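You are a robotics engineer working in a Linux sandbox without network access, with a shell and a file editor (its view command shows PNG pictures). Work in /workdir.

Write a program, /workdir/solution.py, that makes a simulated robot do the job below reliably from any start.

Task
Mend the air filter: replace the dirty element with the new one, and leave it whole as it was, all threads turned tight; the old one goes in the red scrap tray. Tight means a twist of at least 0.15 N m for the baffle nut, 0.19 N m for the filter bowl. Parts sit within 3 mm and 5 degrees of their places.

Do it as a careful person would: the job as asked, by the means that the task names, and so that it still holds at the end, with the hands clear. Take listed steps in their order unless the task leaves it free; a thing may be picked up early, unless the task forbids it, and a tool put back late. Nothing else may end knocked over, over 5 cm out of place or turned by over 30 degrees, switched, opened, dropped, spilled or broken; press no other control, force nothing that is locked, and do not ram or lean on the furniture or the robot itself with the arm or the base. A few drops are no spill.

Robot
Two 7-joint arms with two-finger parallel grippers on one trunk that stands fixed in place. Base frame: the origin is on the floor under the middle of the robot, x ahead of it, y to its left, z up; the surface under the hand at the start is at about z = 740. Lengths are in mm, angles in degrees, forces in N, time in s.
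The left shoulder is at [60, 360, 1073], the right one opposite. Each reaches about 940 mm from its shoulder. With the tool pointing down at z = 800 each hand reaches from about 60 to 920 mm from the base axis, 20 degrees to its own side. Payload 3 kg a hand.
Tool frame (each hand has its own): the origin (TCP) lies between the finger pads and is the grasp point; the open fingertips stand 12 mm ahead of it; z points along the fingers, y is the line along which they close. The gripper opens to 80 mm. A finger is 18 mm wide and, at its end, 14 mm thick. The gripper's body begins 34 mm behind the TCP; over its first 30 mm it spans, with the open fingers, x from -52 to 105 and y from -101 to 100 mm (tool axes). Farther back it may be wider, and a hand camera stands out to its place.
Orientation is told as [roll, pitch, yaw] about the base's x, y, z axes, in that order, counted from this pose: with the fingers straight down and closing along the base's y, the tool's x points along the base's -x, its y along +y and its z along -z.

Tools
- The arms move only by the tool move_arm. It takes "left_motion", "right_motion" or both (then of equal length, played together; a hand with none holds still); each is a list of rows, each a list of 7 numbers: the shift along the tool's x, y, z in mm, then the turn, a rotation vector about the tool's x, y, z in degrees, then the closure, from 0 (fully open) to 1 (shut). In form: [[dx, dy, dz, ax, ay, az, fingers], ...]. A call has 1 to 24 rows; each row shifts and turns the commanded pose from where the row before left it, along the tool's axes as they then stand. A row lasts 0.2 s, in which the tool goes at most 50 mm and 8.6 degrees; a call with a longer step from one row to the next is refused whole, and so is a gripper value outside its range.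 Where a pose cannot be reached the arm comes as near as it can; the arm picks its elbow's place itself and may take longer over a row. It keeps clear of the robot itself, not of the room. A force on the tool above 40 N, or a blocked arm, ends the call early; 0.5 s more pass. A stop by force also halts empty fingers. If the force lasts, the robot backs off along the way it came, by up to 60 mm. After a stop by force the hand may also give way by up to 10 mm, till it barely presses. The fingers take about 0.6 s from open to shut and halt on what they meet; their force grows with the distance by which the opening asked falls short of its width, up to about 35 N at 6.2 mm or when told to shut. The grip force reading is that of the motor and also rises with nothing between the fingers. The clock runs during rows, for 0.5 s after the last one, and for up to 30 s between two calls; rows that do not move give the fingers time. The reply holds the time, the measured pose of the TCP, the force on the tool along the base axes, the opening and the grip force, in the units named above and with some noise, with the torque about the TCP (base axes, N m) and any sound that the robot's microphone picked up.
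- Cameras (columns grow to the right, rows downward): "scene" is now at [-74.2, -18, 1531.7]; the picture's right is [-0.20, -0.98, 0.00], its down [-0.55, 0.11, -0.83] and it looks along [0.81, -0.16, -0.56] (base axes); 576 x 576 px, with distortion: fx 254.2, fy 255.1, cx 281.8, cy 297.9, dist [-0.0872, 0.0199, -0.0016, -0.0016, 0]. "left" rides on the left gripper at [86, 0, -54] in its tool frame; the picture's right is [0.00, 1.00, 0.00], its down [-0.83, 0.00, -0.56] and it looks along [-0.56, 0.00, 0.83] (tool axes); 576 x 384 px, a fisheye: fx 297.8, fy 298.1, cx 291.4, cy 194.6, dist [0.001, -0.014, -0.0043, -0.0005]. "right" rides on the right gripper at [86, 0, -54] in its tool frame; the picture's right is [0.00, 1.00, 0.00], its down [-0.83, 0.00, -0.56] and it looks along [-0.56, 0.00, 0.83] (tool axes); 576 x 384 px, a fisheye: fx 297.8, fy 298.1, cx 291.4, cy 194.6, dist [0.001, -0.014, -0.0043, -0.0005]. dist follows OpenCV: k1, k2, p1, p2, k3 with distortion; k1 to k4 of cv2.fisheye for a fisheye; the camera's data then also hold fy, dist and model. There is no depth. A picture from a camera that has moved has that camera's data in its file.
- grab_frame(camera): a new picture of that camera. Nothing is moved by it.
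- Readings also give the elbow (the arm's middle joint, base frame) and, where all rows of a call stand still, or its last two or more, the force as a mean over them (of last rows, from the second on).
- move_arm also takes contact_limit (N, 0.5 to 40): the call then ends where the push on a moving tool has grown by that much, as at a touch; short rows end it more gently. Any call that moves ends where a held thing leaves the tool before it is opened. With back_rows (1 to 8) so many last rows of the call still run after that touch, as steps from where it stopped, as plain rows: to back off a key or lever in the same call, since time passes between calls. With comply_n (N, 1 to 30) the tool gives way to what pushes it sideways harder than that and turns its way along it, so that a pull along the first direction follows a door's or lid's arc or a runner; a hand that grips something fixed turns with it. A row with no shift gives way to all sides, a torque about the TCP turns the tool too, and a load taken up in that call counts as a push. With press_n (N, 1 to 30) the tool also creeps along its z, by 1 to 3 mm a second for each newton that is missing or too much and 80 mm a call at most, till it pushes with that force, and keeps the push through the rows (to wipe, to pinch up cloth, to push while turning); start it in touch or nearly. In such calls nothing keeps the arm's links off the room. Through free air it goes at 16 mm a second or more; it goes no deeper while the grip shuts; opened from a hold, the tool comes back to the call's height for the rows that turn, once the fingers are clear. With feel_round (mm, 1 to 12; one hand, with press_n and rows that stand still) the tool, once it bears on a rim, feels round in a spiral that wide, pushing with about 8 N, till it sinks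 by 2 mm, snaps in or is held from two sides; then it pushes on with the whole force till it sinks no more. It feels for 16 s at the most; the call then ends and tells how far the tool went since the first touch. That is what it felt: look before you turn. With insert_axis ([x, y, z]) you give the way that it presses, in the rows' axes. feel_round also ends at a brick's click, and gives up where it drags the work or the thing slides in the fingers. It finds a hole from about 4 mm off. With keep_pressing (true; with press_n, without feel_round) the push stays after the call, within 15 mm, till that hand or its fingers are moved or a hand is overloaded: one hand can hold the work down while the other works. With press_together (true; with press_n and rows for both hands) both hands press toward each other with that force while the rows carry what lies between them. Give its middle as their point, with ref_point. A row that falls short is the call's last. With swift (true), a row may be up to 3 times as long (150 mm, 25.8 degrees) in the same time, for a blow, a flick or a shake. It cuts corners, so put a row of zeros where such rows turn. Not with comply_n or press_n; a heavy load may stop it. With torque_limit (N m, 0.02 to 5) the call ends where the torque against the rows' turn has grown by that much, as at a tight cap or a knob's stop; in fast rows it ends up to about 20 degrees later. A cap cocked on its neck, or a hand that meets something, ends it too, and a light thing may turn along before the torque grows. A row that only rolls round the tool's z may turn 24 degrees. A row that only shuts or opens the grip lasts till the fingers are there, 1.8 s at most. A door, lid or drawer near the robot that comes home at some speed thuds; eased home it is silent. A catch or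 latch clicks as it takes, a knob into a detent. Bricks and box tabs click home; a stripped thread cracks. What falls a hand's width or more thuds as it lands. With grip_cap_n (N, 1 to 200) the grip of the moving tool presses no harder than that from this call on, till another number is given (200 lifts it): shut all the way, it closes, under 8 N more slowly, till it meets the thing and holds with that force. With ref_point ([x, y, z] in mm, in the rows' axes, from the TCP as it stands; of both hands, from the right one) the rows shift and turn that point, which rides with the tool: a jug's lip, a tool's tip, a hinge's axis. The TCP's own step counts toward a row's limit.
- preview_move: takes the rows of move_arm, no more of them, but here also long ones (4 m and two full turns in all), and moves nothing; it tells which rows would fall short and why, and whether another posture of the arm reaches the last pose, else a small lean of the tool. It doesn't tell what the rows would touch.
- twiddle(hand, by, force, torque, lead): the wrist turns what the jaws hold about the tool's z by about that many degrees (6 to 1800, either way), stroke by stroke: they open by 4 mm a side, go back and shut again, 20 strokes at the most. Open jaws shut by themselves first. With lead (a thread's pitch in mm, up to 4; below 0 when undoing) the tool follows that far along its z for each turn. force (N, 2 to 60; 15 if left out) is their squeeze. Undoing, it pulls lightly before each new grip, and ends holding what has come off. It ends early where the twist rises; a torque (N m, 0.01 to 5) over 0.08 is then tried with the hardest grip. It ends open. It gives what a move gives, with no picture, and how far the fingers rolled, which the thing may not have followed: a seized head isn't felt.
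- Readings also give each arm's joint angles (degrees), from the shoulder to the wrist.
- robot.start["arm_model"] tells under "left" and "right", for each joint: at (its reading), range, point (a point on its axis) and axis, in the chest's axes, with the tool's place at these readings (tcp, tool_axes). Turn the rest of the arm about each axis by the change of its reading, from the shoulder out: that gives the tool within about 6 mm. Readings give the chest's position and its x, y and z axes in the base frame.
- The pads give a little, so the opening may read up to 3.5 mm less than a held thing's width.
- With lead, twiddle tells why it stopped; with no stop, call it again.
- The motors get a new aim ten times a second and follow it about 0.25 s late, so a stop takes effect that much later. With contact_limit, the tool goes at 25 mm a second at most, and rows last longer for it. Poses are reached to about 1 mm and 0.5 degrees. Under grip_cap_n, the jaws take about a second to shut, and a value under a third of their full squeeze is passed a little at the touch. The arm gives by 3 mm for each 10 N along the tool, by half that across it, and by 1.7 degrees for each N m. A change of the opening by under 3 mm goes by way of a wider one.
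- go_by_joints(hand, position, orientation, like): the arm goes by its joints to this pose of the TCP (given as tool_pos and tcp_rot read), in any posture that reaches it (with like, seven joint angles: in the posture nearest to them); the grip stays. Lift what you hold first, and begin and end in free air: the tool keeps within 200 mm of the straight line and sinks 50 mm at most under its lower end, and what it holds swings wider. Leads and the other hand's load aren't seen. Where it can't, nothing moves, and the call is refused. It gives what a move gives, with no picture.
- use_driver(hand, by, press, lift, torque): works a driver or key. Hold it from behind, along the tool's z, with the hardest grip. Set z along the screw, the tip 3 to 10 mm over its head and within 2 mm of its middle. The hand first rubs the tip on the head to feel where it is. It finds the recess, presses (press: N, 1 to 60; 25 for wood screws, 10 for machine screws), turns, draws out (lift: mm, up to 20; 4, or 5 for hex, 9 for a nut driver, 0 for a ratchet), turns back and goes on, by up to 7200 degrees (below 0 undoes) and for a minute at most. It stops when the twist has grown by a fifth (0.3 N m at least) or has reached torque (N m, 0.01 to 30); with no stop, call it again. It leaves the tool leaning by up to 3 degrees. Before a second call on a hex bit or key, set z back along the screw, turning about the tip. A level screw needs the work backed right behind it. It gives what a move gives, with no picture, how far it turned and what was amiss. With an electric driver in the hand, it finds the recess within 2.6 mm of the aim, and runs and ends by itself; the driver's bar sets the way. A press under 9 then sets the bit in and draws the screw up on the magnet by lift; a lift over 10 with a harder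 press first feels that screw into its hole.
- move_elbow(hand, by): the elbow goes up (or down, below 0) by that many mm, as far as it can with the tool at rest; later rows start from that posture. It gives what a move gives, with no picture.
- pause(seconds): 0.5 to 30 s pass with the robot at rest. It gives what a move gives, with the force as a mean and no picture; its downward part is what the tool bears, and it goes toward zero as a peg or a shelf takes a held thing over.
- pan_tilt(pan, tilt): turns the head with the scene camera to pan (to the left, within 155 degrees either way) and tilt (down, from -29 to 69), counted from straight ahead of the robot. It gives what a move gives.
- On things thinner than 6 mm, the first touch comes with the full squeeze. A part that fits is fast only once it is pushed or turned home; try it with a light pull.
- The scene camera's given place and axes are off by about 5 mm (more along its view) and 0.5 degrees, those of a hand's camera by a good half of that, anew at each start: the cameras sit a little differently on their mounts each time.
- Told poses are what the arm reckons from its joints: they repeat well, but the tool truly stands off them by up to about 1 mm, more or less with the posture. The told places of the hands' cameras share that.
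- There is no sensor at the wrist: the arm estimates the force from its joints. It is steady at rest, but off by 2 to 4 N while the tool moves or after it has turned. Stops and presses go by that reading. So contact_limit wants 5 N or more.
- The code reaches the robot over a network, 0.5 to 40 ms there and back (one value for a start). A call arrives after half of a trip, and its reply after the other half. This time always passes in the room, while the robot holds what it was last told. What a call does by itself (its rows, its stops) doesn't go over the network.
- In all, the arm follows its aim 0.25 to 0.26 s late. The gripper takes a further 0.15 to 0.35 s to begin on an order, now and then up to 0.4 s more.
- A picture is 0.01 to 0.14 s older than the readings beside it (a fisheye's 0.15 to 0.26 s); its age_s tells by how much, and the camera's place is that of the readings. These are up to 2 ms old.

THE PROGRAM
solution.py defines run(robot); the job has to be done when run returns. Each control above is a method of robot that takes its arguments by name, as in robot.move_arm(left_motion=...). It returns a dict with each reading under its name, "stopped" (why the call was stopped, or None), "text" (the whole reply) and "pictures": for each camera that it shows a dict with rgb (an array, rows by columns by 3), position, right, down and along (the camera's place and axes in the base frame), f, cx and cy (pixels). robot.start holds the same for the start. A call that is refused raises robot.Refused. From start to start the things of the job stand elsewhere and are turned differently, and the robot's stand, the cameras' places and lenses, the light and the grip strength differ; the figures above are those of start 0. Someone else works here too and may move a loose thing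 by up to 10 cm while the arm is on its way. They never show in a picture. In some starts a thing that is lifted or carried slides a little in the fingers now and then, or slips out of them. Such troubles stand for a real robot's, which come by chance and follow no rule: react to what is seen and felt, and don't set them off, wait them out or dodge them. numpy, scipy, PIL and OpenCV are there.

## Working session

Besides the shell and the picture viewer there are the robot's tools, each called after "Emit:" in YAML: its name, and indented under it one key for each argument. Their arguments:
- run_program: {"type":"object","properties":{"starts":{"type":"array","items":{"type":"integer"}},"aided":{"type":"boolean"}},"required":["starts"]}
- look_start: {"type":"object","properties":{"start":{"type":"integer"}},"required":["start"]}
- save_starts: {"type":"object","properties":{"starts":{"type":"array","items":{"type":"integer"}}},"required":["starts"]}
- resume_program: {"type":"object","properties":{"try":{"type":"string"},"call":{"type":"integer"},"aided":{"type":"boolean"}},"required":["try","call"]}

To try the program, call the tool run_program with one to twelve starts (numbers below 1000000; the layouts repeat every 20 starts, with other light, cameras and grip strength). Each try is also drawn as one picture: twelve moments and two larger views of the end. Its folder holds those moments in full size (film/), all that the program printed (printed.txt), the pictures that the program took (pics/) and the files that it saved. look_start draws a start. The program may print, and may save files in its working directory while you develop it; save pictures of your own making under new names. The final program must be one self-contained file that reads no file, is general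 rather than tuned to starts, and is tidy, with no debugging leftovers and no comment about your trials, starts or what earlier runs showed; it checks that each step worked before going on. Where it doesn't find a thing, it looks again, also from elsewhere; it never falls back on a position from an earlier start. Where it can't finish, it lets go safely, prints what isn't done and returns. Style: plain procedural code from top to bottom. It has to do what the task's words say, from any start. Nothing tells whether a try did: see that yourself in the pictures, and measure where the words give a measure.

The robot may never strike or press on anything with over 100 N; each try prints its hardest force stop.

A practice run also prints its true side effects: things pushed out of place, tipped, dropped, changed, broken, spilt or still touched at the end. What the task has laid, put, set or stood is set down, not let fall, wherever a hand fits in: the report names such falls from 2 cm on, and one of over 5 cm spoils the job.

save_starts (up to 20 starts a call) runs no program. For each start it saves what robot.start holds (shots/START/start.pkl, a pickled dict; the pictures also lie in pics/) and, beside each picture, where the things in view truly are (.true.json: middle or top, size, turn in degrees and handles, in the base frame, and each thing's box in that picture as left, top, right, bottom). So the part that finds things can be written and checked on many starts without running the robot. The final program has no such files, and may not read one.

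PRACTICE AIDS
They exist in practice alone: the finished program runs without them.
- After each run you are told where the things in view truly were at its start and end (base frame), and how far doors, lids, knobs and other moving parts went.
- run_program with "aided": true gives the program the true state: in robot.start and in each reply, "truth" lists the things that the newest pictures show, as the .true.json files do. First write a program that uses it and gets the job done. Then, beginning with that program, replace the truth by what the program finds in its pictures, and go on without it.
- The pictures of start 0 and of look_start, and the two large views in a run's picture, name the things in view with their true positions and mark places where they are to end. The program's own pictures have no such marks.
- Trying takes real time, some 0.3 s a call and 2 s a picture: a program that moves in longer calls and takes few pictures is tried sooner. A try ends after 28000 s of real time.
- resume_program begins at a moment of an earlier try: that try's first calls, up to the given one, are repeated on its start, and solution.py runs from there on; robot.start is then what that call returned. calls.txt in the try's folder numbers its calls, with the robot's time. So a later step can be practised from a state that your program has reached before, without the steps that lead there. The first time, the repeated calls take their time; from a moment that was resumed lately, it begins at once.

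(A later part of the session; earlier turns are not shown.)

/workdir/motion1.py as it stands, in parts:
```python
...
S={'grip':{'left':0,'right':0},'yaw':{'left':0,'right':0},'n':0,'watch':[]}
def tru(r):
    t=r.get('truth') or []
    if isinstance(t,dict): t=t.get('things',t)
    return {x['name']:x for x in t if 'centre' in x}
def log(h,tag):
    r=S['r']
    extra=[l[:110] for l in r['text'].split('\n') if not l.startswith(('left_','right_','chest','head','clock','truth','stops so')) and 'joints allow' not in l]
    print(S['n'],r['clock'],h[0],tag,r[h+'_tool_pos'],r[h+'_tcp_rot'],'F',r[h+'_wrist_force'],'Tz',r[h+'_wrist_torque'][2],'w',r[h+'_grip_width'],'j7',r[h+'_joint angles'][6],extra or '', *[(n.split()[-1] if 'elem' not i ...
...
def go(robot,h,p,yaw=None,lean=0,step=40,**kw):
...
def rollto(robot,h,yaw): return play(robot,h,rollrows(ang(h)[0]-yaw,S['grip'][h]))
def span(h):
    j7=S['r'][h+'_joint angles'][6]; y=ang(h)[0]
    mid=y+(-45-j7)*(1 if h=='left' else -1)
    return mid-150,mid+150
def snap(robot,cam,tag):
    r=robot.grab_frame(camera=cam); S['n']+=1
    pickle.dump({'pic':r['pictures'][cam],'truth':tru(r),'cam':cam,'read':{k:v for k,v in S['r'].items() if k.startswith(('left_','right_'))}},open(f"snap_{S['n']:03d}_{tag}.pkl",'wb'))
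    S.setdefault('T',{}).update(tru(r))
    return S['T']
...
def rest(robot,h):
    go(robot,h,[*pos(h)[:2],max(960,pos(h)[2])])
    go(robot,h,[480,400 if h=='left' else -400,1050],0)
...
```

```bash
cd /workdir && cat mont.py smont.py; ls runs; ls runs/009_start11 | head -100; cat runs/009_start11/printed.txt | head -150
```

```text
import sys
from PIL import Image,ImageDraw
# usage: mont.py out cols scale files...
out,cols,sc=sys.argv[1],int(sys.argv[2]),float(sys.argv[3]); fs=sys.argv[4:]
w,h=int(576*sc),int(384*sc)
W=Image.new('RGB',(cols*w,((len(fs)+cols-1)//cols)*h))
for i,f in enumerate(fs):
    a=Image.open(f).convert('RGB')
    if a.size==(576,384): a=a.rotate(180).resize((w,h),Image.LANCZOS)
    else: a.thumbnail((w,h))
    ImageDraw.Draw(a).text((3,3),f.replace('runs/','').replace('pics/',''),fill='yellow')
    W.paste(a,(i%cols*w,i//cols*h))
W.save(out)
import sys,pickle
from PIL import Image,ImageDraw
out,cols,sc=sys.argv[1],int(sys.argv[2]),float(sys.argv[3]); fs=sys.argv[4:]
w,h=int(576*sc),int(384*sc)
W=Image.new('RGB',(cols*w,((len(fs)+cols-1)//cols)*h))
for i,f in enumerate(fs):
    a=Image.fromarray(pickle.load(open(f,'rb'))['pic']['rgb'])
    if a.size==(576,384): a=a.rotate(180).resize((w,h),Image.LANCZOS)
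    else: a.thumbnail((w,h))
    ImageDraw.Draw(a).text((3,3),f.replace('runs/','').replace('snap_',''),fill='yellow')
    W.paste(a,(i%cols*w,i//cols*h))
W.save(out)
002_start0
003_start0
004_start0
005_start0
006_start0
007_start0
008_start0
009_start11
009_start4
010_start11
calls.txt
film
film.png
pics
printed.txt
snap_002_survey.pkl
snap_004_survey.pkl
snap_008_plate.pkl
snap_010_plate.pkl
snap_012_plate.pkl
snap_014_plate.pkl
snap_030_held_fil.pkl
snap_032_carry_fil.pkl
snap_037_parked_fil.pkl
snap_040_nut_on.pkl
snap_072_held_baf.pkl
snap_074_carry_baf.pkl
snap_079_parked_baf.pkl
snap_083_far_dir.pkl
snap_086_near_dir.pkl
snap_089_grip_dir.pkl
snap_091_held_dir.pkl
snap_093_carry_dir.pkl
snap_098_parked_dir.pkl
snap_104_far_dir.pkl
snap_107_near_dir.pkl
snap_110_grip_dir.pkl
snap_112_held_dir.pkl
snap_114_carry_dir.pkl
snap_119_parked_dir.pkl
snap_125_far_new.pkl
snap_128_near_new.pkl
snap_134_grip_new.pkl
snap_136_held_new.pkl
snap_140_over_new.pkl
snap_144_new_on.pkl
snap_147_far_baf.pkl
snap_150_near_baf.pkl
snap_156_grip_baf.pkl
snap_158_held_baf.pkl
snap_160_over_baf.pkl
snap_239_screwed_baf.pkl
snap_242_far_fil.pkl
snap_245_near_fil.pkl
snap_251_grip_fil.pkl
snap_253_held_fil.pkl
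snap_258_over_fil.pkl
snap_296_screwed_fil.pkl
solution.py
span -220.8 79.19999999999999
10 7.9 l look [752.8, 60.0, 930.7] [0.0, 0.2, 19.4] F [-0.7, 0.4, 2.5] Tz 0.1 w 80.0 j7 43.8 
12 9.7 l look [752.9, 60.4, 930.5] [0.1, 0.1, -101.5] F [-0.1, -3.6, -1.9] Tz 0.39 w 80.0 j7 -69.7 
14 11.4 l look [752.4, 60.3, 929.8] [0.1, 0.2, 139.1] F [0.7, -4.9, -2.5] Tz 0.24 w 80.0 j7 -182.8 
19 15.5 l at [753.0, 59.7, 856.6] [0.1, 0.1, 127.2] F [-0.9, -6.5, -2.1] Tz 0.07 w 80.0 j7 -193.2  ('bowl', 753, 60, 839, -90, 0) ('head', 753, 60, 795, -90, 0)
20 17.1 l shut [753.0, 59.7, 856.6] [0.1, 0.1, 127.2] F [-0.8, -6.0, -2.1] Tz 0.24 w 47.1 j7 -193.2  ('bowl', 753, 60, 839, -90, 0) ('head', 753, 60, 795, -90, 0)
21 20.2 l undo [752.4, 59.5, 857.9] [0.0, 0.1, 16.0] F [-7.2, 1.5, 1.9] Tz 0.01 w 47.1 j7 39.3  ('bowl', 753, 60, 840, 159, 0) ('head', 753, 60, 795, -90, 0)
23 25.6 l shut [752.8, 60.3, 857.3] [-0.1, -0.2, 127.4] F [-2.5, -5.4, -3.1] Tz 0.24 w 47.6 j7 -192.9  ('bowl', 753, 60, 840, 159, 0) ('head', 753, 60, 795, -90, 0)
24 28.5 l undo [753.2, 60.2, 858.9] [-0.1, 0.0, 15.9] F [-4.0, 2.3, -1.7] Tz -0.04 w 47.6 j7 39.3  ('bowl', 753, 60, 841, 47, 0) ('head', 753, 60, 796, -90, 0)
26 33.5 l shut [752.8, 60.0, 858.5] [-0.1, -0.2, 127.6] F [-0.7, -4.5, -1.0] Tz 0.24 w 47.1 j7 -192.6  ('bowl', 753, 60, 841, 47, 0) ('head', 753, 60, 795, -90, 0)
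27 36.4 l undo [753.4, 59.8, 861.1] [0.4, 0.3, 15.8] F [-0.7, -0.7, 1.8] Tz 0.0 w 47.1 j7 39.4  ('bowl', 754, 60, 844, -65, 1) ('head', 753, 60, 795, -90, 0)
28 37.7 l tug [753.4, 59.7, 867.8] [0.3, 0.2, 15.6] F [-1.2, -1.4, -0.9] Tz 0.05 w 47.1 j7 39.2  ('bowl', 753, 60, 851, -65, 0) ('head', 753, 60, 795, -90, 0)
axis [753.  60.] [752.84  59.94] [0.26532998 0.30066593]
29 39.2 l lifted [753.3, 60.7, 935.2] [-0.3, -0.1, 15.7] F [-0.6, 0.1, -2.8] Tz 0.09 w 47.1 j7 39.0  ('bowl', 753, 61, 918, -65, 0) ('head', 753, 60, 795, -90, 0)
34 44.5 l down [552.8, -69.9, 803.5] [0.1, 0.1, 0.1] F [0.8, 0.8, 0.6] Tz 0.05 w 47.1 j7 44.6 ['stopped in row 9 (left hand): the force on the tool changed by as much as was asked; the commanded pose now li'] ('bowl', 553, -70, 787, -80, 0) ('head', 753, 60, 795, -90, 0)
36 46.5 l left it [552.8, -68.8, 874.3] [0.1, -0.3, 0.1] F [-2.0, 0.5, -2.5] Tz 0.04 w 74.3 j7 44.3  ('bowl', 553, -70, 786, -80, 0) ('head', 753, 60, 795, -90, 0)
45 54.9 l at [753.3, 60.7, 858.9] [-0.2, -0.1, 140.7] F [-0.6, -6.2, -4.8] Tz 0.19 w 74.3 j7 -180.9  ('nut', 753, 60, 851, -90, 0) ('head', 753, 60, 795, -90, 0)
46 56.4 l shut [752.6, 59.9, 859.1] [-0.1, -0.1, 140.6] F [-1.4, -6.7, -4.5] Tz 0.2 w 25.3 j7 -181.0  ('nut', 753, 60, 851, -90, 0) ('head', 753, 60, 795, -90, 0)
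47 59.5 l undo [753.0, 60.2, 859.8] [0.1, 0.0, 53.9] F [-1.5, 1.8, -0.5] Tz -0.07 w 25.1 j7 73.2  ('nut', 753, 60, 852, -177, 0) ('head', 753, 60, 795, -90, 0)
49 64.3 l shut [752.4, 60.3, 860.8] [-0.3, 0.0, 140.2] F [-1.4, -7.0, -3.7] Tz 0.16 w 25.3 j7 -181.3  ('nut', 753, 60, 852, -177, 0) ('head', 753, 60, 795, -90, 0)
50 67.4 l undo [753.1, 60.5, 861.5] [-0.1, 0.0, 53.6] F [-2.8, 1.7, -4.1] Tz -0.05 w 25.3 j7 72.9  ('nut', 753, 60, 852, 96, 0) ('head', 753, 60, 795, -90, 0)
52 72.2 l shut [752.6, 60.1, 861.7] [-0.3, -0.5, 140.3] F [-1.4, -3.8, -5.0] Tz 0.26 w 25.3 j7 -181.4  ('nut', 753, 60, 852, 96, 0) ('head', 753, 60, 795, -90, 0)
53 75.3 l undo [753.0, 60.2, 862.4] [0.1, 0.0, 53.6] F [-1.4, 2.3, -3.5] Tz 0.01 w 25.3 j7 72.9  ('nut', 753, 60, 853, 10, 0) ('head', 753, 60, 795, -90, 0)
55 80.2 l shut [753.0, 59.7, 862.9] [-0.2, -0.1, 140.6] F [-0.6, -7.4, -5.5] Tz -0.03 w 25.3 j7 -181.0  ('nut', 753, 60, 853, 9, 0) ('head', 753, 60, 795, -90, 0)
56 83.4 l undo [752.4, 59.7, 863.5] [0.1, -0.2, 53.8] F [-0.6, -0.4, -3.6] Tz -0.05 w 25.3 j7 73.3  ('nut', 753, 60, 854, -78, 0) ('head', 753, 60, 795, -90, 0)
58 88.2 l shut [752.7, 60.2, 863.6] [-0.1, -0.4, 140.3] F [-1.0, -4.5, -3.6] Tz 0.11 w 25.3 j7 -181.6  ('nut', 753, 60, 854, -77, 0) ('head', 753, 60, 795, -90, 0)
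59 91.3 l undo [752.8, 60.0, 864.6] [0.1, -0.1, 53.9] F [0.0, 2.1, -4.5] Tz 0.14 w 25.3 j7 73.9  ('nut', 753, 60, 855, -163, 0) ('head', 753, 60, 795, -90, 0)
61 96.1 l shut [752.8, 59.9, 865.0] [-0.3, -0.3, 140.7] F [-0.8, -5.2, -4.6] Tz 0.24 w 25.3 j7 -180.6  ('nut', 753, 60, 855, -163, 0) ('head', 753, 60, 795, -90, 0)
62 99.3 l undo [752.7, 60.1, 865.7] [0.1, 0.0, 53.7] F [-1.0, 2.0, -4.3] Tz -0.11 w 25.3 j7 73.4  ('nut', 753, 60, 856, 109, 0) ('head', 753, 60, 795, -90, 0)
64 104.1 l shut [752.5, 60.2, 865.9] [-0.2, -0.5, 140.3] F [-0.8, -5.7, -5.1] Tz 0.16 w 25.3 j7 -181.3  ('nut', 753, 60, 855, 109, 0) ('head', 753, 60, 795, -90, 0)
65 107.2 l undo [753.1, 60.4, 866.6] [0.2, 0.0, 53.7] F [-4.6, 3.3, -2.9] Tz -0.16 w 25.3 j7 73.4  ('nut', 753, 60, 856, 23, 0) ('head', 753, 60, 795, -90, 0)
67 112.1 l shut [752.8, 59.9, 867.2] [0.0, -0.2, 140.4] F [-1.9, -6.0, -4.9] Tz 0.09 w 25.3 j7 -181.4  ('nut', 753, 60, 856, 22, 0) ('head', 753, 60, 795, -90, 0)
68 115.2 l undo [753.2, 60.1, 870.7] [0.2, -0.4, 53.8] F [-1.9, 1.5, 1.8] Tz -0.1 w 25.3 j7 74.4  ('nut', 753, 60, 860, -64, 1) ('head', 753, 60, 795, -90, 0)
69 116.5 l tug [753.1, 60.2, 876.2] [0.3, -0.5, 53.6] F [0.9, -1.1, -0.1] Tz -0.18 w 25.3 j7 74.2  ('nut', 753, 60, 865, -64, 1) ('head', 753, 60, 795, -90, 0)
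axis [752.84  59.94] [752.76666667  60.08666667] [0.22997584 0.22764495]
70 117.2 l lifted [753.1, 59.7, 879.7] [-0.1, 0.3, 53.5] F [0.0, -0.1, -0.6] Tz 0.11 w 25.3 j7 73.8  ('nut', 753, 60, 869, -64, 0) ('head', 753, 60, 795, -90, 0)
71 118.4 l rolled [753.1, 60.7, 879.3] [-0.4, 0.3, 0.6] F [1.1, -0.8, -2.9] Tz 0.09 w 25.3 j7 24.5  ('nut', 753, 61, 869, -117, 0) ('head', 753, 60, 795, -90, 0)
76 123.3 l down [627.6, 70.4, 758.8] [0.0, -0.1, 0.0] F [-1.2, 0.2, 0.8] Tz -0.13 w 25.3 j7 28.9 ['stopped in row 9 (left hand): the force on the tool changed by as much as was asked; the commanded pose now li'] ('nut', 628, 70, 748, -118, 0) ('head', 753, 60, 795, -90, 0)
78 125.4 l left it [627.8, 69.9, 826.3] [0.0, 0.2, 0.0] F [1.0, 0.4, -0.6] Tz 0.03 w 52.2 j7 28.5  ('nut', 628, 70, 748, -118, 0) ('head', 753, 60, 795, -90, 0)
88 133.5 l picked [752.0, 59.8, 831.9] [-0.2, 0.0, -0.1] F [1.0, -0.4, 1.4] Tz 0.0 w 25.5 j7 24.2  ('dir', 753, 60, 825, -90, 0)
90 134.8 l lifted [752.1, 60.6, 887.6] [-0.2, 0.1, -0.1] F [-0.6, -0.8, -0.7] Tz -0.01 w 25.5 j7 24.1  ('dir', 754, 60, 881, -90, 0)
95 140.2 l down [534.1, 99.5, 764.9] [0.3, 0.1, -0.1] F [-0.1, 1.3, -1.5] Tz 0.02 w 25.5 j7 31.7 ['stopped in row 9 (left hand): the force on the tool changed by as much as was asked; the commanded pose now li'] ('dir', 535, 99, 758, -90, 0)
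97 142.2 l left it [533.1, 100.7, 835.0] [-0.3, -0.2, -0.1] F [1.3, 0.5, -3.8] Tz 0.15 w 51.5 j7 30.3  ('dir', 534, 100, 758, -90, 0)
109 155.7 r picked [533.9, 100.0, 764.3] [-0.1, 0.1, 0.0] F [-0.4, -0.8, 0.9] Tz -0.05 w 25.5 j7 53.2  ('dir', 534, 100, 758, -90, 0)
111 158.0 r lifted [533.6, 99.9, 887.2] [-0.2, 0.2, 0.0] F [2.1, -0.7, 0.3] Tz -0.04 w 25.5 j7 50.9  ('dir', 534, 100, 881, -90, 0)
116 164.0 r down [724.7, -195.5, 769.0] [0.2, 0.0, 0.1] F [-1.3, 2.0, 0.1] Tz -0.02 w 25.5 j7 19.5 ['stopped in row 9 (right hand): the force on the tool changed by as much as was asked; the commanded pose now l'] ('dir', 725, -196, 763, -90, 0)
118 166.2 r left it [724.9, -196.6, 840.7] [0.2, -0.1, 0.1] F [-1.5, -1.1, 0.6] Tz -0.01 w 51.5 j7 18.7  ('dir', 725, -195, 763, -90, 0)
133 181.6 l picked [686.3, 171.6, 764.0] [0.0, 0.2, 0.1] F [0.1, 0.6, 0.1] Tz 0.07 w 25.5 j7 15.7  ('new', 687, 171, 758, 129, 0)
135 183.9 l lifted [686.7, 171.8, 888.5] [0.0, 0.2, 0.1] F [1.9, 0.4, -2.4] Tz -0.13 w 25.5 j7 16.0  ('new', 687, 172, 883, 129, 0)
139 186.9 l over [752.9, 60.1, 888.4] [-0.3, 0.3, 0.1] F [0.1, 0.9, -1.8] Tz -0.06 w 25.5 j7 23.1  ('new', 753, 60, 883, 129, 0)
141 190.6 l insert [753.1, 59.7, 830.9] [-0.1, 0.2, -0.3] F [0.1, -0.3, 4.0] Tz 0.02 w 25.5 j7 22.9  ('new', 754, 60, 825, 128, 0)
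144 193.2 l done [751.9, 60.2, 911.7] [0.0, -0.2, -0.3] F [0.6, 1.1, -1.0] Tz 0.13 w 50.6 j7 23.1  ('new', 754, 60, 825, 128, 0)
155 202.7 l picked [627.3, 69.6, 755.9] [0.3, 0.0, 0.1] F [2.1, 0.8, -0.3] Tz -0.07 w 25.3 j7 27.8  ('nut', 628, 70, 748, -118, 0) ('head', 753, 60, 795, -90, 0)
157 205.2 l lifted [627.4, 69.6, 880.0] [-0.1, 0.1, 0.1] F [0.3, 1.2, 0.2] Tz 0.06 w 25.3 j7 27.3  ('nut', 628, 70, 872, -118, 0) ('head', 753, 60, 795, -90, 0)
159 206.6 l over [752.7, 60.3, 879.6] [-0.1, 0.0, 0.1] F [1.3, 1.7, 0.4] Tz 0.1 w 25.3 j7 23.5  ('nut', 753, 60, 871, -118, 0) ('head', 753, 60, 795, -90, 0)
165 210.8 l above [752.5, 60.6, 879.7] [-0.3, -0.2, 81.4] F [0.9, 4.4, 3.6] Tz -0.22 w 25.3 j7 99.2  ('nut', 753, 61, 872, -37, 1) ('head', 753, 60, 795, -90, 0)
166 213.2 l touch [752.9, 60.1, 864.9] [0.2, 0.3, 81.4] F [0.7, 0.4, 0.7] Tz 0.12 w 25.3 j7 98.9 ['stopped in row 10 (left hand): the force on the tool changed by as much as was asked; the commanded pose now l'] ('nut', 753, 60, 857, -37, 0) ('head', 753, 60, 795, -90, 0)
167 214.4 l start [752.7, 60.1, 864.8] [0.0, 0.1, 22.0] F [1.0, -3.4, -3.5] Tz 0.13 w 25.3 j7 44.1  ('nut', 753, 60, 857, -97, 0) ('head', 753, 60, 795, -90, 0)
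168 215.6 l start [752.8, 60.2, 864.6] [-0.1, 0.0, -38.0] F [0.0, -5.3, -4.0] Tz 0.16 w 25.3 j7 -11.5  ('nut', 753, 60, 857, -157, 0) ('head', 753, 60, 795, -90, 0)
169 216.8 l start [752.9, 60.3, 864.5] [0.0, -0.3, -98.2] F [0.1, -8.4, -6.3] Tz 0.31 w 25.3 j7 -67.4  ('nut', 753, 60, 856, 143, 0) ('head', 753, 60, 795, -90, 0)
170 217.9 l start [753.0, 60.2, 864.4] [0.0, -0.2, -158.1] F [3.2, -10.0, -7.8] Tz 0.38 w 25.3 j7 -123.3  ('nut', 753, 60, 856, 83, 0) ('head', 753, 60, 795, -90, 0)
171 219.0 l start [753.0, 59.9, 864.4] [0.0, 0.1, 141.1] F [0.5, -9.5, -5.3] Tz 0.3 w 25.3 j7 -180.4  ('nut', 753, 60, 856, 23, 0) ('head', 753, 60, 795, -90, 0)
172 220.5 l tug [753.0, 59.9, 864.4] [0.0, 0.1, 141.4] F [-0.4, 0.6, 0.0] Tz 0.11 w 25.3 j7 -180.2 ['stopped in row 4 (left hand): the force on the tool changed by as much as was asked; the commanded pose now li'] ('nut', 753, 60, 856, 23, 0) ('head', 753, 60, 795, -90, 0)
175 225.8 l shut [752.8, 60.3, 864.9] [0.1, 0.2, 81.6] F [1.2, 9.8, 4.5] Tz -0.26 w 25.3 j7 99.0  ('nut', 753, 60, 856, 23, 0) ('head', 753, 60, 795, -90, 0)
176 228.6 l run [752.7, 60.1, 864.5] [-0.1, 0.2, -101.1] F [0.0, -9.4, -4.5] Tz 0.21 w 25.3 j7 -70.0 ['stopped in row 9 (left hand): the torque grew by the amount asked; the commanded pose is now the measured one'] ('nut', 753, 60, 856, -160, 0) ('head', 753, 60, 795, -90, 0)
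179 233.2 l shut [752.6, 60.0, 864.6] [-0.1, 0.3, 81.9] F [3.9, -2.4, 2.0] Tz -0.01 w 25.3 j7 99.4  ('nut', 753, 60, 856, -160, 0) ('head', 753, 60, 795, -90, 0)
180 236.2 l run [752.6, 60.0, 864.3] [-0.1, -0.1, -52.2] F [-0.1, -8.0, -3.5] Tz 0.25 w 25.3 j7 -24.6 ['stopped in row 7 (left hand): the torque grew by the amount asked; the commanded pose is now the measured one'] ('nut', 753, 60, 855, 66, 0) ('head', 753, 60, 795, -90, 0)
184 241.1 l shut [752.6, 59.8, 863.6] [-0.3, -0.3, 81.7] F [-0.4, -0.8, -0.8] Tz -0.08 w 25.3 j7 99.6  ('nut', 753, 60, 855, 66, 0) ('head', 753, 60, 795, -90, 0)
185 244.2 l run [752.5, 60.1, 863.2] [0.2, 0.1, -46.4] F [0.0, -4.7, -3.1] Tz 0.13 w 25.3 j7 -18.8 ['stopped in row 7 (left hand): the torque grew by the amount asked; the commanded pose is now the measured one'] ('nut', 753, 60, 855, -61, 0) ('head', 753, 60, 795, -90, 0)
188 248.3 l shut [752.6, 59.8, 863.5] [-0.1, -0.2, 81.2] F [2.0, 0.9, 1.6] Tz 0.08 w 25.3 j7 99.3  ('nut', 753, 60, 855, -61, 0) ('head', 753, 60, 795, -90, 0)
189 251.3 l run [752.6, 60.0, 863.1] [0.0, 0.1, -68.7] F [0.2, -8.8, -4.4] Tz 0.37 w 25.3 j7 -39.5 ['stopped in row 7 (left hand): the torque grew by the amount asked; the commanded pose is now the measured one'] ('nut', 753, 60, 854, 148, 0) ('head', 753, 60, 795, -90, 0)
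194 257.1 l shut [752.8, 60.3, 862.9] [0.2, 0.1, 81.5] F [-1.4, -2.2, 0.7] Tz 0.0 w 25.3 j7 99.4  ('nut', 753, 60, 854, 148, 0) ('head', 753, 60, 795, -90, 0)
195 259.9 l run [752.8, 59.8, 862.5] [0.1, 0.2, -73.9] F [0.8, -5.5, -6.2] Tz 0.15 w 25.3 j7 -44.2 ['stopped in row 8 (left hand): the torque grew by the amount asked; the commanded pose is now the measured one'] ('nut', 753, 60, 854, -7, 0) ('head', 753, 60, 795, -90, 0)
201 266.4 l shut [752.8, 60.3, 862.5] [0.1, 0.0, 81.2] F [0.0, 1.5, -3.3] Tz 0.22 w 25.3 j7 99.3  ('nut', 753, 60, 854, -7, 0) ('head', 753, 60, 795, -90, 0)
202 269.5 l run [752.4, 60.2, 861.7] [0.0, 0.0, 141.1] F [-6.0, -7.7, -1.7] Tz -0.12 w 25.3 j7 -180.1  ('nut', 753, 60, 853, 53, 0) ('head', 753, 60, 795, -90, 0)
208 277.7 l shut [752.8, 60.4, 861.8] [0.2, -0.4, 81.8] F [0.8, -0.1, 2.5] Tz -0.15 w 25.3 j7 99.8  ('nut', 753, 60, 853, 52, 0) ('head', 753, 60, 795, -90, 0)
209 281.3 l run [752.7, 59.9, 861.3] [-0.2, 0.1, -133.8] F [0.2, -11.8, -4.9] Tz 0.21 w 25.3 j7 -100.3 ['stopped in row 10 (left hand): the torque grew by the amount asked; the commanded pose is now the measured one'] ('nut', 753, 60, 853, -163, 0) ('head', 753, 60, 795, -90, 0)
212 286.2 l shut [752.8, 60.3, 861.4] [-0.2, 0.1, 81.5] F [0.3, -3.1, 0.4] Tz -0.16 w 25.3 j7 99.2  ('nut', 753, 60, 853, -163, 0) ('head', 753, 60, 795, -90, 0)
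213 287.9 l run [753.0, 60.1, 861.1] [-0.1, -0.1, -25.4] F [-1.2, -4.2, -2.5] Tz 0.29 w 25.3 j7 0.4 ['stopped in row 6 (left hand): the torque grew by the amount asked; the commanded pose is now the measured one'] ('nut', 753, 60, 852, 90, 0) ('head', 753, 60, 795, -90, 0)
216 291.8 l shut [752.8, 59.9, 861.2] [-0.1, -0.1, 81.7] F [1.8, 1.3, 0.4] Tz 0.23 w 25.3 j7 99.6  ('nut', 753, 60, 852, 90, 0) ('head', 753, 60, 795, -90, 0)
217 295.7 l run [752.9, 59.9, 860.6] [-0.1, -0.1, 141.3] F [0.5, -7.3, -4.3] Tz 0.17 w 25.3 j7 -180.1  ('nut', 753, 60, 851, 149, 0) ('head', 753, 60, 795, -90, 0)
222 302.5 l shut [752.9, 59.9, 860.6] [-0.2, -0.1, 81.8] F [0.5, -0.2, -0.6] Tz -0.1 w 25.3 j7 99.4  ('nut', 753, 60, 851, 149, 0) ('head', 753, 60, 795, -90, 0)
223 304.6 l run [752.8, 60.1, 860.3] [0.2, 0.0, -45.3] F [-3.1, -3.6, -2.4] Tz 0.17 w 25.3 j7 -17.9  ('nut', 753, 60, 851, 22, 0) ('head', 753, 60, 795, -90, 0)
SLOW from call 223 2100.4
224 305.5 l slow [752.8, 60.0, 860.3] [0.5, 0.1, -51.1] F [-4.1, -4.5, -2.8] Tz 0.05 w 25.3 j7 -23.2  ('nut', 753, 60, 851, 16, 0) ('head', 753, 60, 796, -90, 0)
225 306.4 l slow [752.8, 60.1, 860.3] [0.4, -0.1, -56.6] F [-0.7, -5.8, -4.3] Tz 0.22 w 25.3 j7 -28.4  ('nut', 753, 60, 851, 11, 0) ('head', 753, 60, 795, -90, 0)
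226 307.3 l slow [752.9, 60.1, 860.3] [0.4, 0.0, -62.6] F [-0.9, -6.0, -2.4] Tz 0.33 w 25.3 j7 -34.0  ('nut', 753, 60, 851, 5, 0) ('head', 753, 60, 795, -90, 0)
227 308.2 l slow [752.9, 60.1, 860.3] [0.4, 0.0, -68.6] F [2.1, -7.2, -5.5] Tz 0.26 w 25.3 j7 -39.5  ('nut', 753, 60, 851, -1, 0) ('head', 753, 60, 795, -90, 0)
228 309.1 l slow [752.9, 60.1, 860.2] [0.5, 0.1, -74.5] F [0.9, -7.5, -5.1] Tz 0.16 w 25.3 j7 -44.9  ('nut', 753, 60, 851, -7, 0) ('head', 753, 60, 795, -90, 0)
229 310.0 l slow [752.9, 60.1, 860.2] [0.4, 0.2, -80.9] F [2.5, -8.2, -4.8] Tz 0.28 w 25.3 j7 -50.8  ('nut', 753, 60, 851, -13, 0) ('head', 753, 60, 795, -90, 0)
230 310.9 l slow [752.9, 60.1, 860.2] [0.4, 0.2, -86.8] F [-1.1, -6.7, -4.6] Tz 0.32 w 25.3 j7 -56.4  ('nut', 753, 60, 851, -19, 0) ('head', 753, 60, 795, -90, 0)
231 311.9 l slow [752.9, 60.1, 860.2] [0.3, 0.2, -92.7] F [-0.2, -6.8, -5.3] Tz 0.33 w 25.3 j7 -61.8  ('nut', 753, 60, 851, -25, 0) ('head', 753, 60, 795, -90, 0)
232 312.8 l slow [752.9, 60.1, 860.2] [0.3, 0.1, -98.7] F [1.6, -7.9, -4.4] Tz 0.23 w 25.3 j7 -67.4  ('nut', 753, 60, 851, -31, 0) ('head', 753, 60, 795, -90, 0)
233 313.7 l slow [752.9, 60.1, 860.1] [0.3, 0.1, -104.7] F [-0.7, -7.3, -5.5] Tz 0.33 w 25.3 j7 -73.1  ('nut', 753, 60, 851, -37, 0) ('head', 753, 60, 795, -90, 0)
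234 314.6 l slow [753.0, 60.1, 860.1] [0.3, 0.0, -110.4] F [0.4, -7.1, -6.1] Tz 0.36 w 25.3 j7 -78.5  ('nut', 753, 60, 851, -43, 0) ('head', 753, 60, 795, -90, 0)
235 315.5 l slow [753.0, 60.1, 860.1] [0.2, 0.0, -116.4] F [2.6, -10.1, -5.6] Tz 0.47 w 25.3 j7 -84.2  ('nut', 753, 60, 851, -49, 0) ('head', 753, 60, 795, -90, 0)
239 319.0 l end [753.3, 59.0, 929.9] [0.1, 0.0, 0.8] F [1.8, -3.9, -2.8] Tz 0.19 w 52.2 j7 25.2  ('nut', 753, 60, 851, -49, 0) ('head', 753, 60, 795, -90, 0)
250 328.6 l picked [553.3, -69.1, 803.9] [0.1, -0.1, 0.0] F [2.7, -4.3, -2.1] Tz 0.19 w 47.1 j7 44.4  ('bowl', 553, -69, 787, -80, 0) ('head', 753, 60, 795, -90, 0)
252 331.0 l lifted [553.0, -68.8, 936.1] [0.1, -0.1, 0.0] F [3.7, -4.3, -1.3] Tz 0.07 w 47.1 j7 43.4  ('bowl', 553, -69, 919, -80, 0) ('head', 753, 60, 795, -90, 0)
257 336.3 l over [752.5, 59.9, 936.0] [0.2, -0.1, 0.2] F [2.9, -4.3, -1.4] Tz -0.05 w 47.1 j7 24.6  ('bowl', 752, 60, 919, -80, 0) ('head', 753, 60, 795, -90, 0)
261 340.3 l above [752.6, 59.9, 873.9] [0.0, 0.1, 80.4] F [1.6, 1.1, -0.2] Tz 0.03 w 47.1 j7 99.4  ('bowl', 753, 59, 857, 0, 0) ('head', 753, 60, 795, -90, 0)
262 342.5 l touch [752.6, 60.5, 859.9] [0.1, 0.0, 80.4] F [0.8, 0.3, 1.6] Tz 0.23 w 47.1 j7 99.4 ['stopped in row 9 (left hand): the force on the tool changed by as much as was asked; the commanded pose now li'] ('bowl', 753, 60, 843, 0, 0) ('head', 753, 60, 795, -90, 0)
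263 343.6 l start [753.0, 60.1, 859.6] [0.0, 0.0, 20.5] F [1.9, -4.7, -2.6] Tz 0.13 w 47.1 j7 44.0  ('bowl', 753, 60, 842, -60, 0) ('head', 753, 60, 795, -90, 0)
264 344.7 l start [753.0, 59.7, 859.3] [0.0, 0.0, -39.2] F [4.6, -6.2, -2.9] Tz 0.19 w 47.1 j7 -11.3  ('bowl', 753, 60, 842, -120, 0) ('head', 753, 60, 795, -90, 0)
265 345.9 l start [752.5, 59.5, 859.0] [0.0, -0.1, -99.0] F [2.7, -11.4, -6.7] Tz 0.11 w 47.1 j7 -66.9  ('bowl', 753, 60, 842, -179, 0) ('head', 753, 60, 795, -90, 0)
266 347.0 l start [751.9, 59.8, 858.9] [0.1, 0.0, -159.3] F [0.5, -12.2, -5.5] Tz 0.17 w 47.1 j7 -123.2  ('bowl', 753, 60, 841, 120, 0) ('head', 753, 60, 795, -90, 0)
267 348.2 l start [752.0, 60.3, 858.6] [0.0, 0.0, 141.1] F [-1.0, -8.6, -8.4] Tz 0.43 w 47.1 j7 -179.6  ('bowl', 753, 60, 841, 61, 0) ('head', 753, 60, 795, -90, 0)
268 349.6 l tug [752.0, 60.3, 858.6] [0.0, 0.0, 141.0] F [-0.9, 1.5, -1.5] Tz -0.11 w 47.1 j7 -179.7 ['stopped in row 4 (left hand): the force on the tool changed by as much as was asked; the commanded pose now li'] ('bowl', 753, 60, 841, 61, 0) ('head', 753, 60, 795, -90, 0)
274 357.6 l shut [752.6, 60.2, 858.6] [-0.3, 0.2, 80.1] F [-1.0, 5.1, 6.4] Tz -0.23 w 47.1 j7 98.3  ('bowl', 753, 60, 841, 60, 0) ('head', 753, 60, 795, -90, 0)
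275 361.1 l run [752.2, 60.2, 856.8] [-0.3, 0.1, 140.2] F [2.6, -7.0, -4.5] Tz 0.0 w 47.1 j7 -180.6  ('bowl', 753, 60, 839, 120, 0) ('head', 753, 60, 795, -90, 0)
279 367.9 l shut [752.6, 60.5, 856.6] [0.3, 0.1, 80.5] F [2.4, 2.6, 1.4] Tz -0.29 w 47.1 j7 98.8  ('bowl', 753, 60, 839, 120, 0) ('head', 753, 60, 795, -90, 0)
280 369.7 l run [753.0, 60.2, 856.3] [0.3, 0.1, 21.6] F [0.1, -2.5, -3.5] Tz 0.02 w 47.1 j7 44.5 ['stopped in row 3 (left hand): the torque grew by the amount asked; the commanded pose is now the measured one'] ('bowl', 753, 60, 839, 61, 0) ('head', 753, 60, 795, -90, 0)
SLOW from call 280 659.4000000000001
281 370.6 l slow [753.0, 60.2, 856.3] [0.3, 0.1, 15.7] F [0.3, -3.0, -3.1] Tz 0.43 w 47.1 j7 39.1  ('bowl', 753, 60, 839, 55, 0) ('head', 753, 60, 795, -90, 0)
282 371.5 l slow [753.0, 60.1, 856.2] [0.2, 0.1, 10.0] F [0.5, -4.3, -3.6] Tz 0.25 w 47.1 j7 33.8  ('bowl', 753, 60, 839, 50, 0) ('head', 753, 60, 795, -90, 0)
283 372.4 l slow [753.0, 60.1, 856.2] [0.2, 0.1, 3.6] F [-0.1, -3.2, -3.7] Tz 0.19 w 47.1 j7 27.9  ('bowl', 753, 60, 839, 43, 0) ('head', 753, 60, 795, -90, 0)
284 373.3 l slow [753.0, 60.0, 856.2] [0.2, 0.1, -2.2] F [0.3, -3.7, -2.6] Tz 0.15 w 47.1 j7 22.6  ('bowl', 753, 60, 839, 37, 0) ('head', 753, 60, 795, -90, 0)
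285 374.2 l slow [753.0, 60.0, 856.1] [0.2, 0.1, -8.2] F [-0.4, -3.2, -2.9] Tz 0.22 w 47.1 j7 17.1  ('bowl', 753, 60, 839, 31, 0) ('head', 753, 60, 795, -90, 0)
286 375.1 l slow [752.9, 59.7, 856.1] [0.2, 0.1, -14.1] F [-1.2, -3.4, -4.1] Tz 0.3 w 47.1 j7 11.6  ('bowl', 753, 60, 839, 26, 0) ('head', 753, 60, 795, -90, 0)
287 376.0 l slow [752.9, 59.7, 856.1] [0.2, 0.1, -20.2] F [-0.3, -4.7, -3.1] Tz 0.36 w 47.1 j7 6.0  ('bowl', 753, 60, 839, 19, 0) ('head', 753, 60, 795, -90, 0)
288 376.9 l slow [752.8, 59.6, 856.0] [0.2, 0.1, -26.0] F [-0.3, -4.2, -4.9] Tz 0.38 w 47.1 j7 0.6  ('bowl', 753, 60, 839, 14, 0) ('head', 753, 60, 795, -90, 0)
289 377.8 l slow [752.8, 59.6, 856.0] [0.2, 0.1, -31.8] F [0.3, -4.5, -4.2] Tz 0.51 w 47.1 j7 -4.7  ('bowl', 753, 60, 839, 8, 0) ('head', 753, 60, 795, -90, 0)
290 378.8 l slow [752.8, 59.6, 856.0] [0.2, 0.1, -37.6] F [0.0, -5.1, -4.1] Tz 0.63 w 47.1 j7 -10.1  ('bowl', 753, 60, 839, 2, 0) ('head', 753, 60, 795, -90, 0)
291 379.7 l slow [752.8, 59.7, 855.9] [0.1, 0.2, -42.9] F [-0.6, -6.5, -4.1] Tz 1.22 w 47.1 j7 -15.0  ('bowl', 753, 60, 839, -3, 0) ('head', 753, 60, 795, -92, 0)
292 380.6 l slow [752.8, 59.6, 855.9] [0.1, 0.1, -48.7] F [-1.0, -7.6, -4.5] Tz 1.06 w 47.1 j7 -20.4  ('bowl', 753, 60, 839, -7, 0) ('head', 753, 60, 795, -96, 0)
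296 383.8 l end [752.8, 60.1, 930.2] [0.0, 0.2, 0.2] F [0.6, -3.4, -3.2] Tz 0.16 w 74.3 j7 24.8  ('bowl', 753, 60, 839, -7, 0) ('head', 753, 60, 795, -96, 0)
```

```bash
cd /workdir && python smont.py pics/a.png 3 0.9 runs/009_start11/snap_0{02,04,08,10,12,14,37,40,79}*.pkl
```

```text
(no output)
```

View /workdir/pics/a.png

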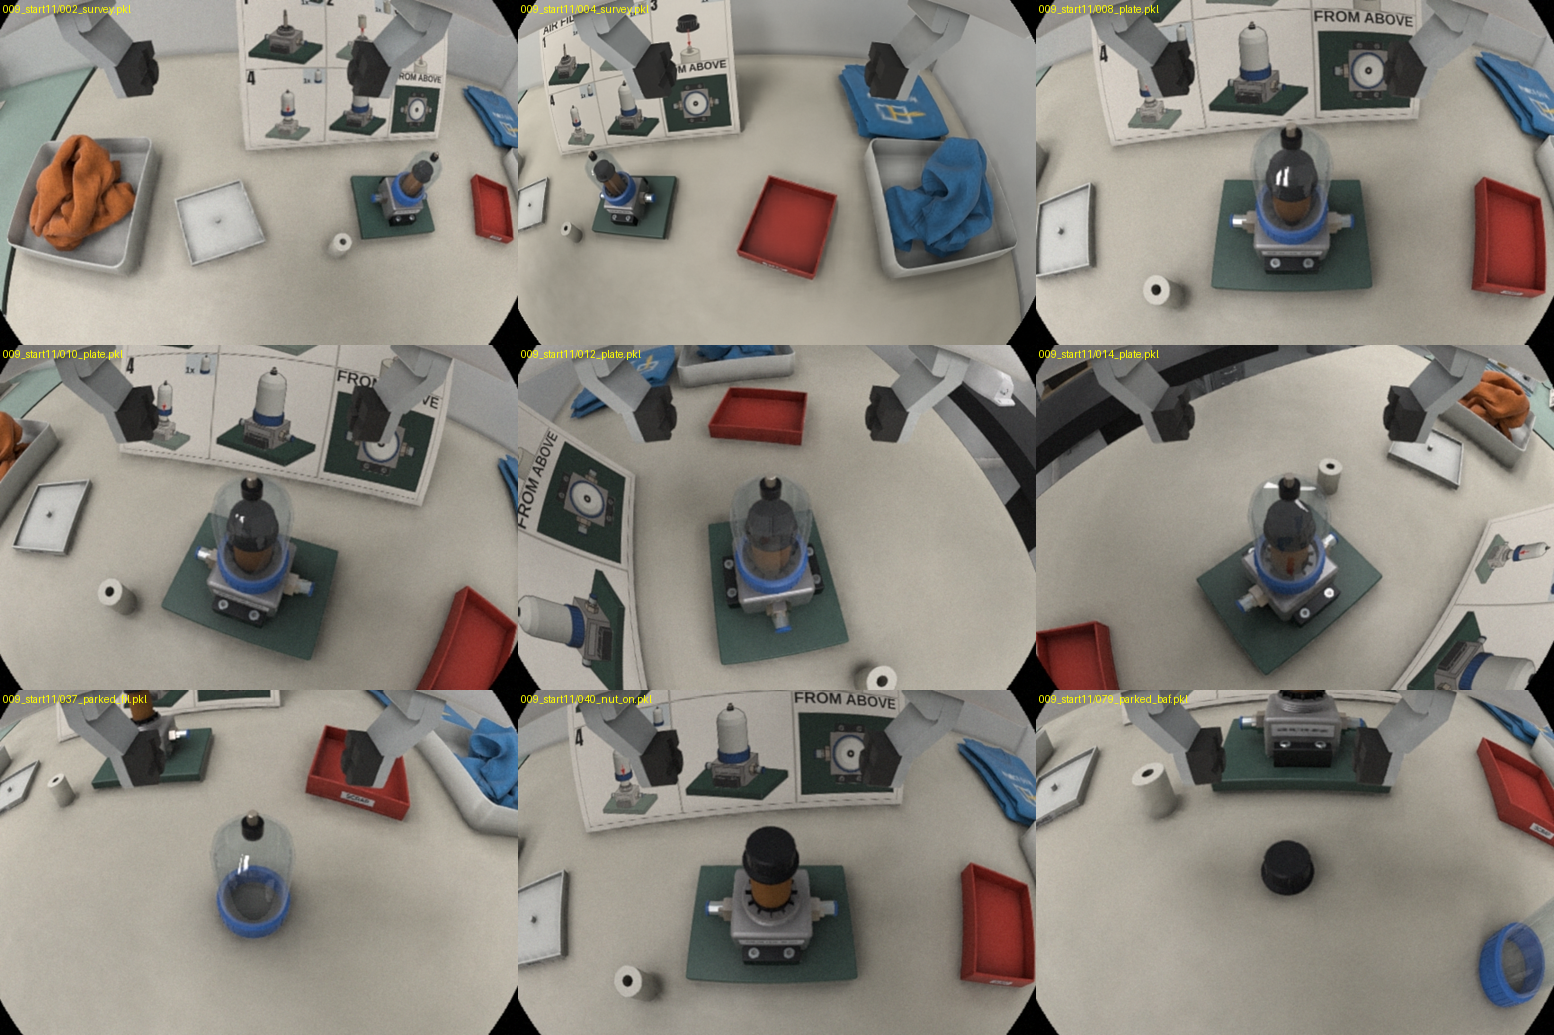

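```bash
cd /workdir && cp motion1.py solution.py && cat >> solution.py <<'EOF'
def still(robot,h):
    S['r']=robot.pause(seconds=0.5); S['n']+=1
def run(robot):
    S['r']=robot.start; S['T']=tru(robot.start)
    c=np.array(S['T']['filter head']['centre'])
    h=S['hand']='left' if c[1]>0 else 'right'; o='right' if h=='left' else 'left'
    go(robot,'left',[c[0]-90,c[1]+230,1060],0); still(robot,h); snap(robot,'left','survey')
    go(robot,'right',[c[0]-90,c[1]-230,1060],0); still(robot,h); snap(robot,'right','survey')
    rest(robot,o)
    go(robot,h,[*c[:2],930],0)
    lo,hi=span(h); print('span',lo,hi)
    for y in (lo+270,lo+180,lo+90,lo):
        rollto(robot,h,y); snap(robot,h,'quick'); log(h,'look'); still(robot,h); snap(robot,h,'plate'); log(h,'look')
EOF
```

```text
(no output)
```

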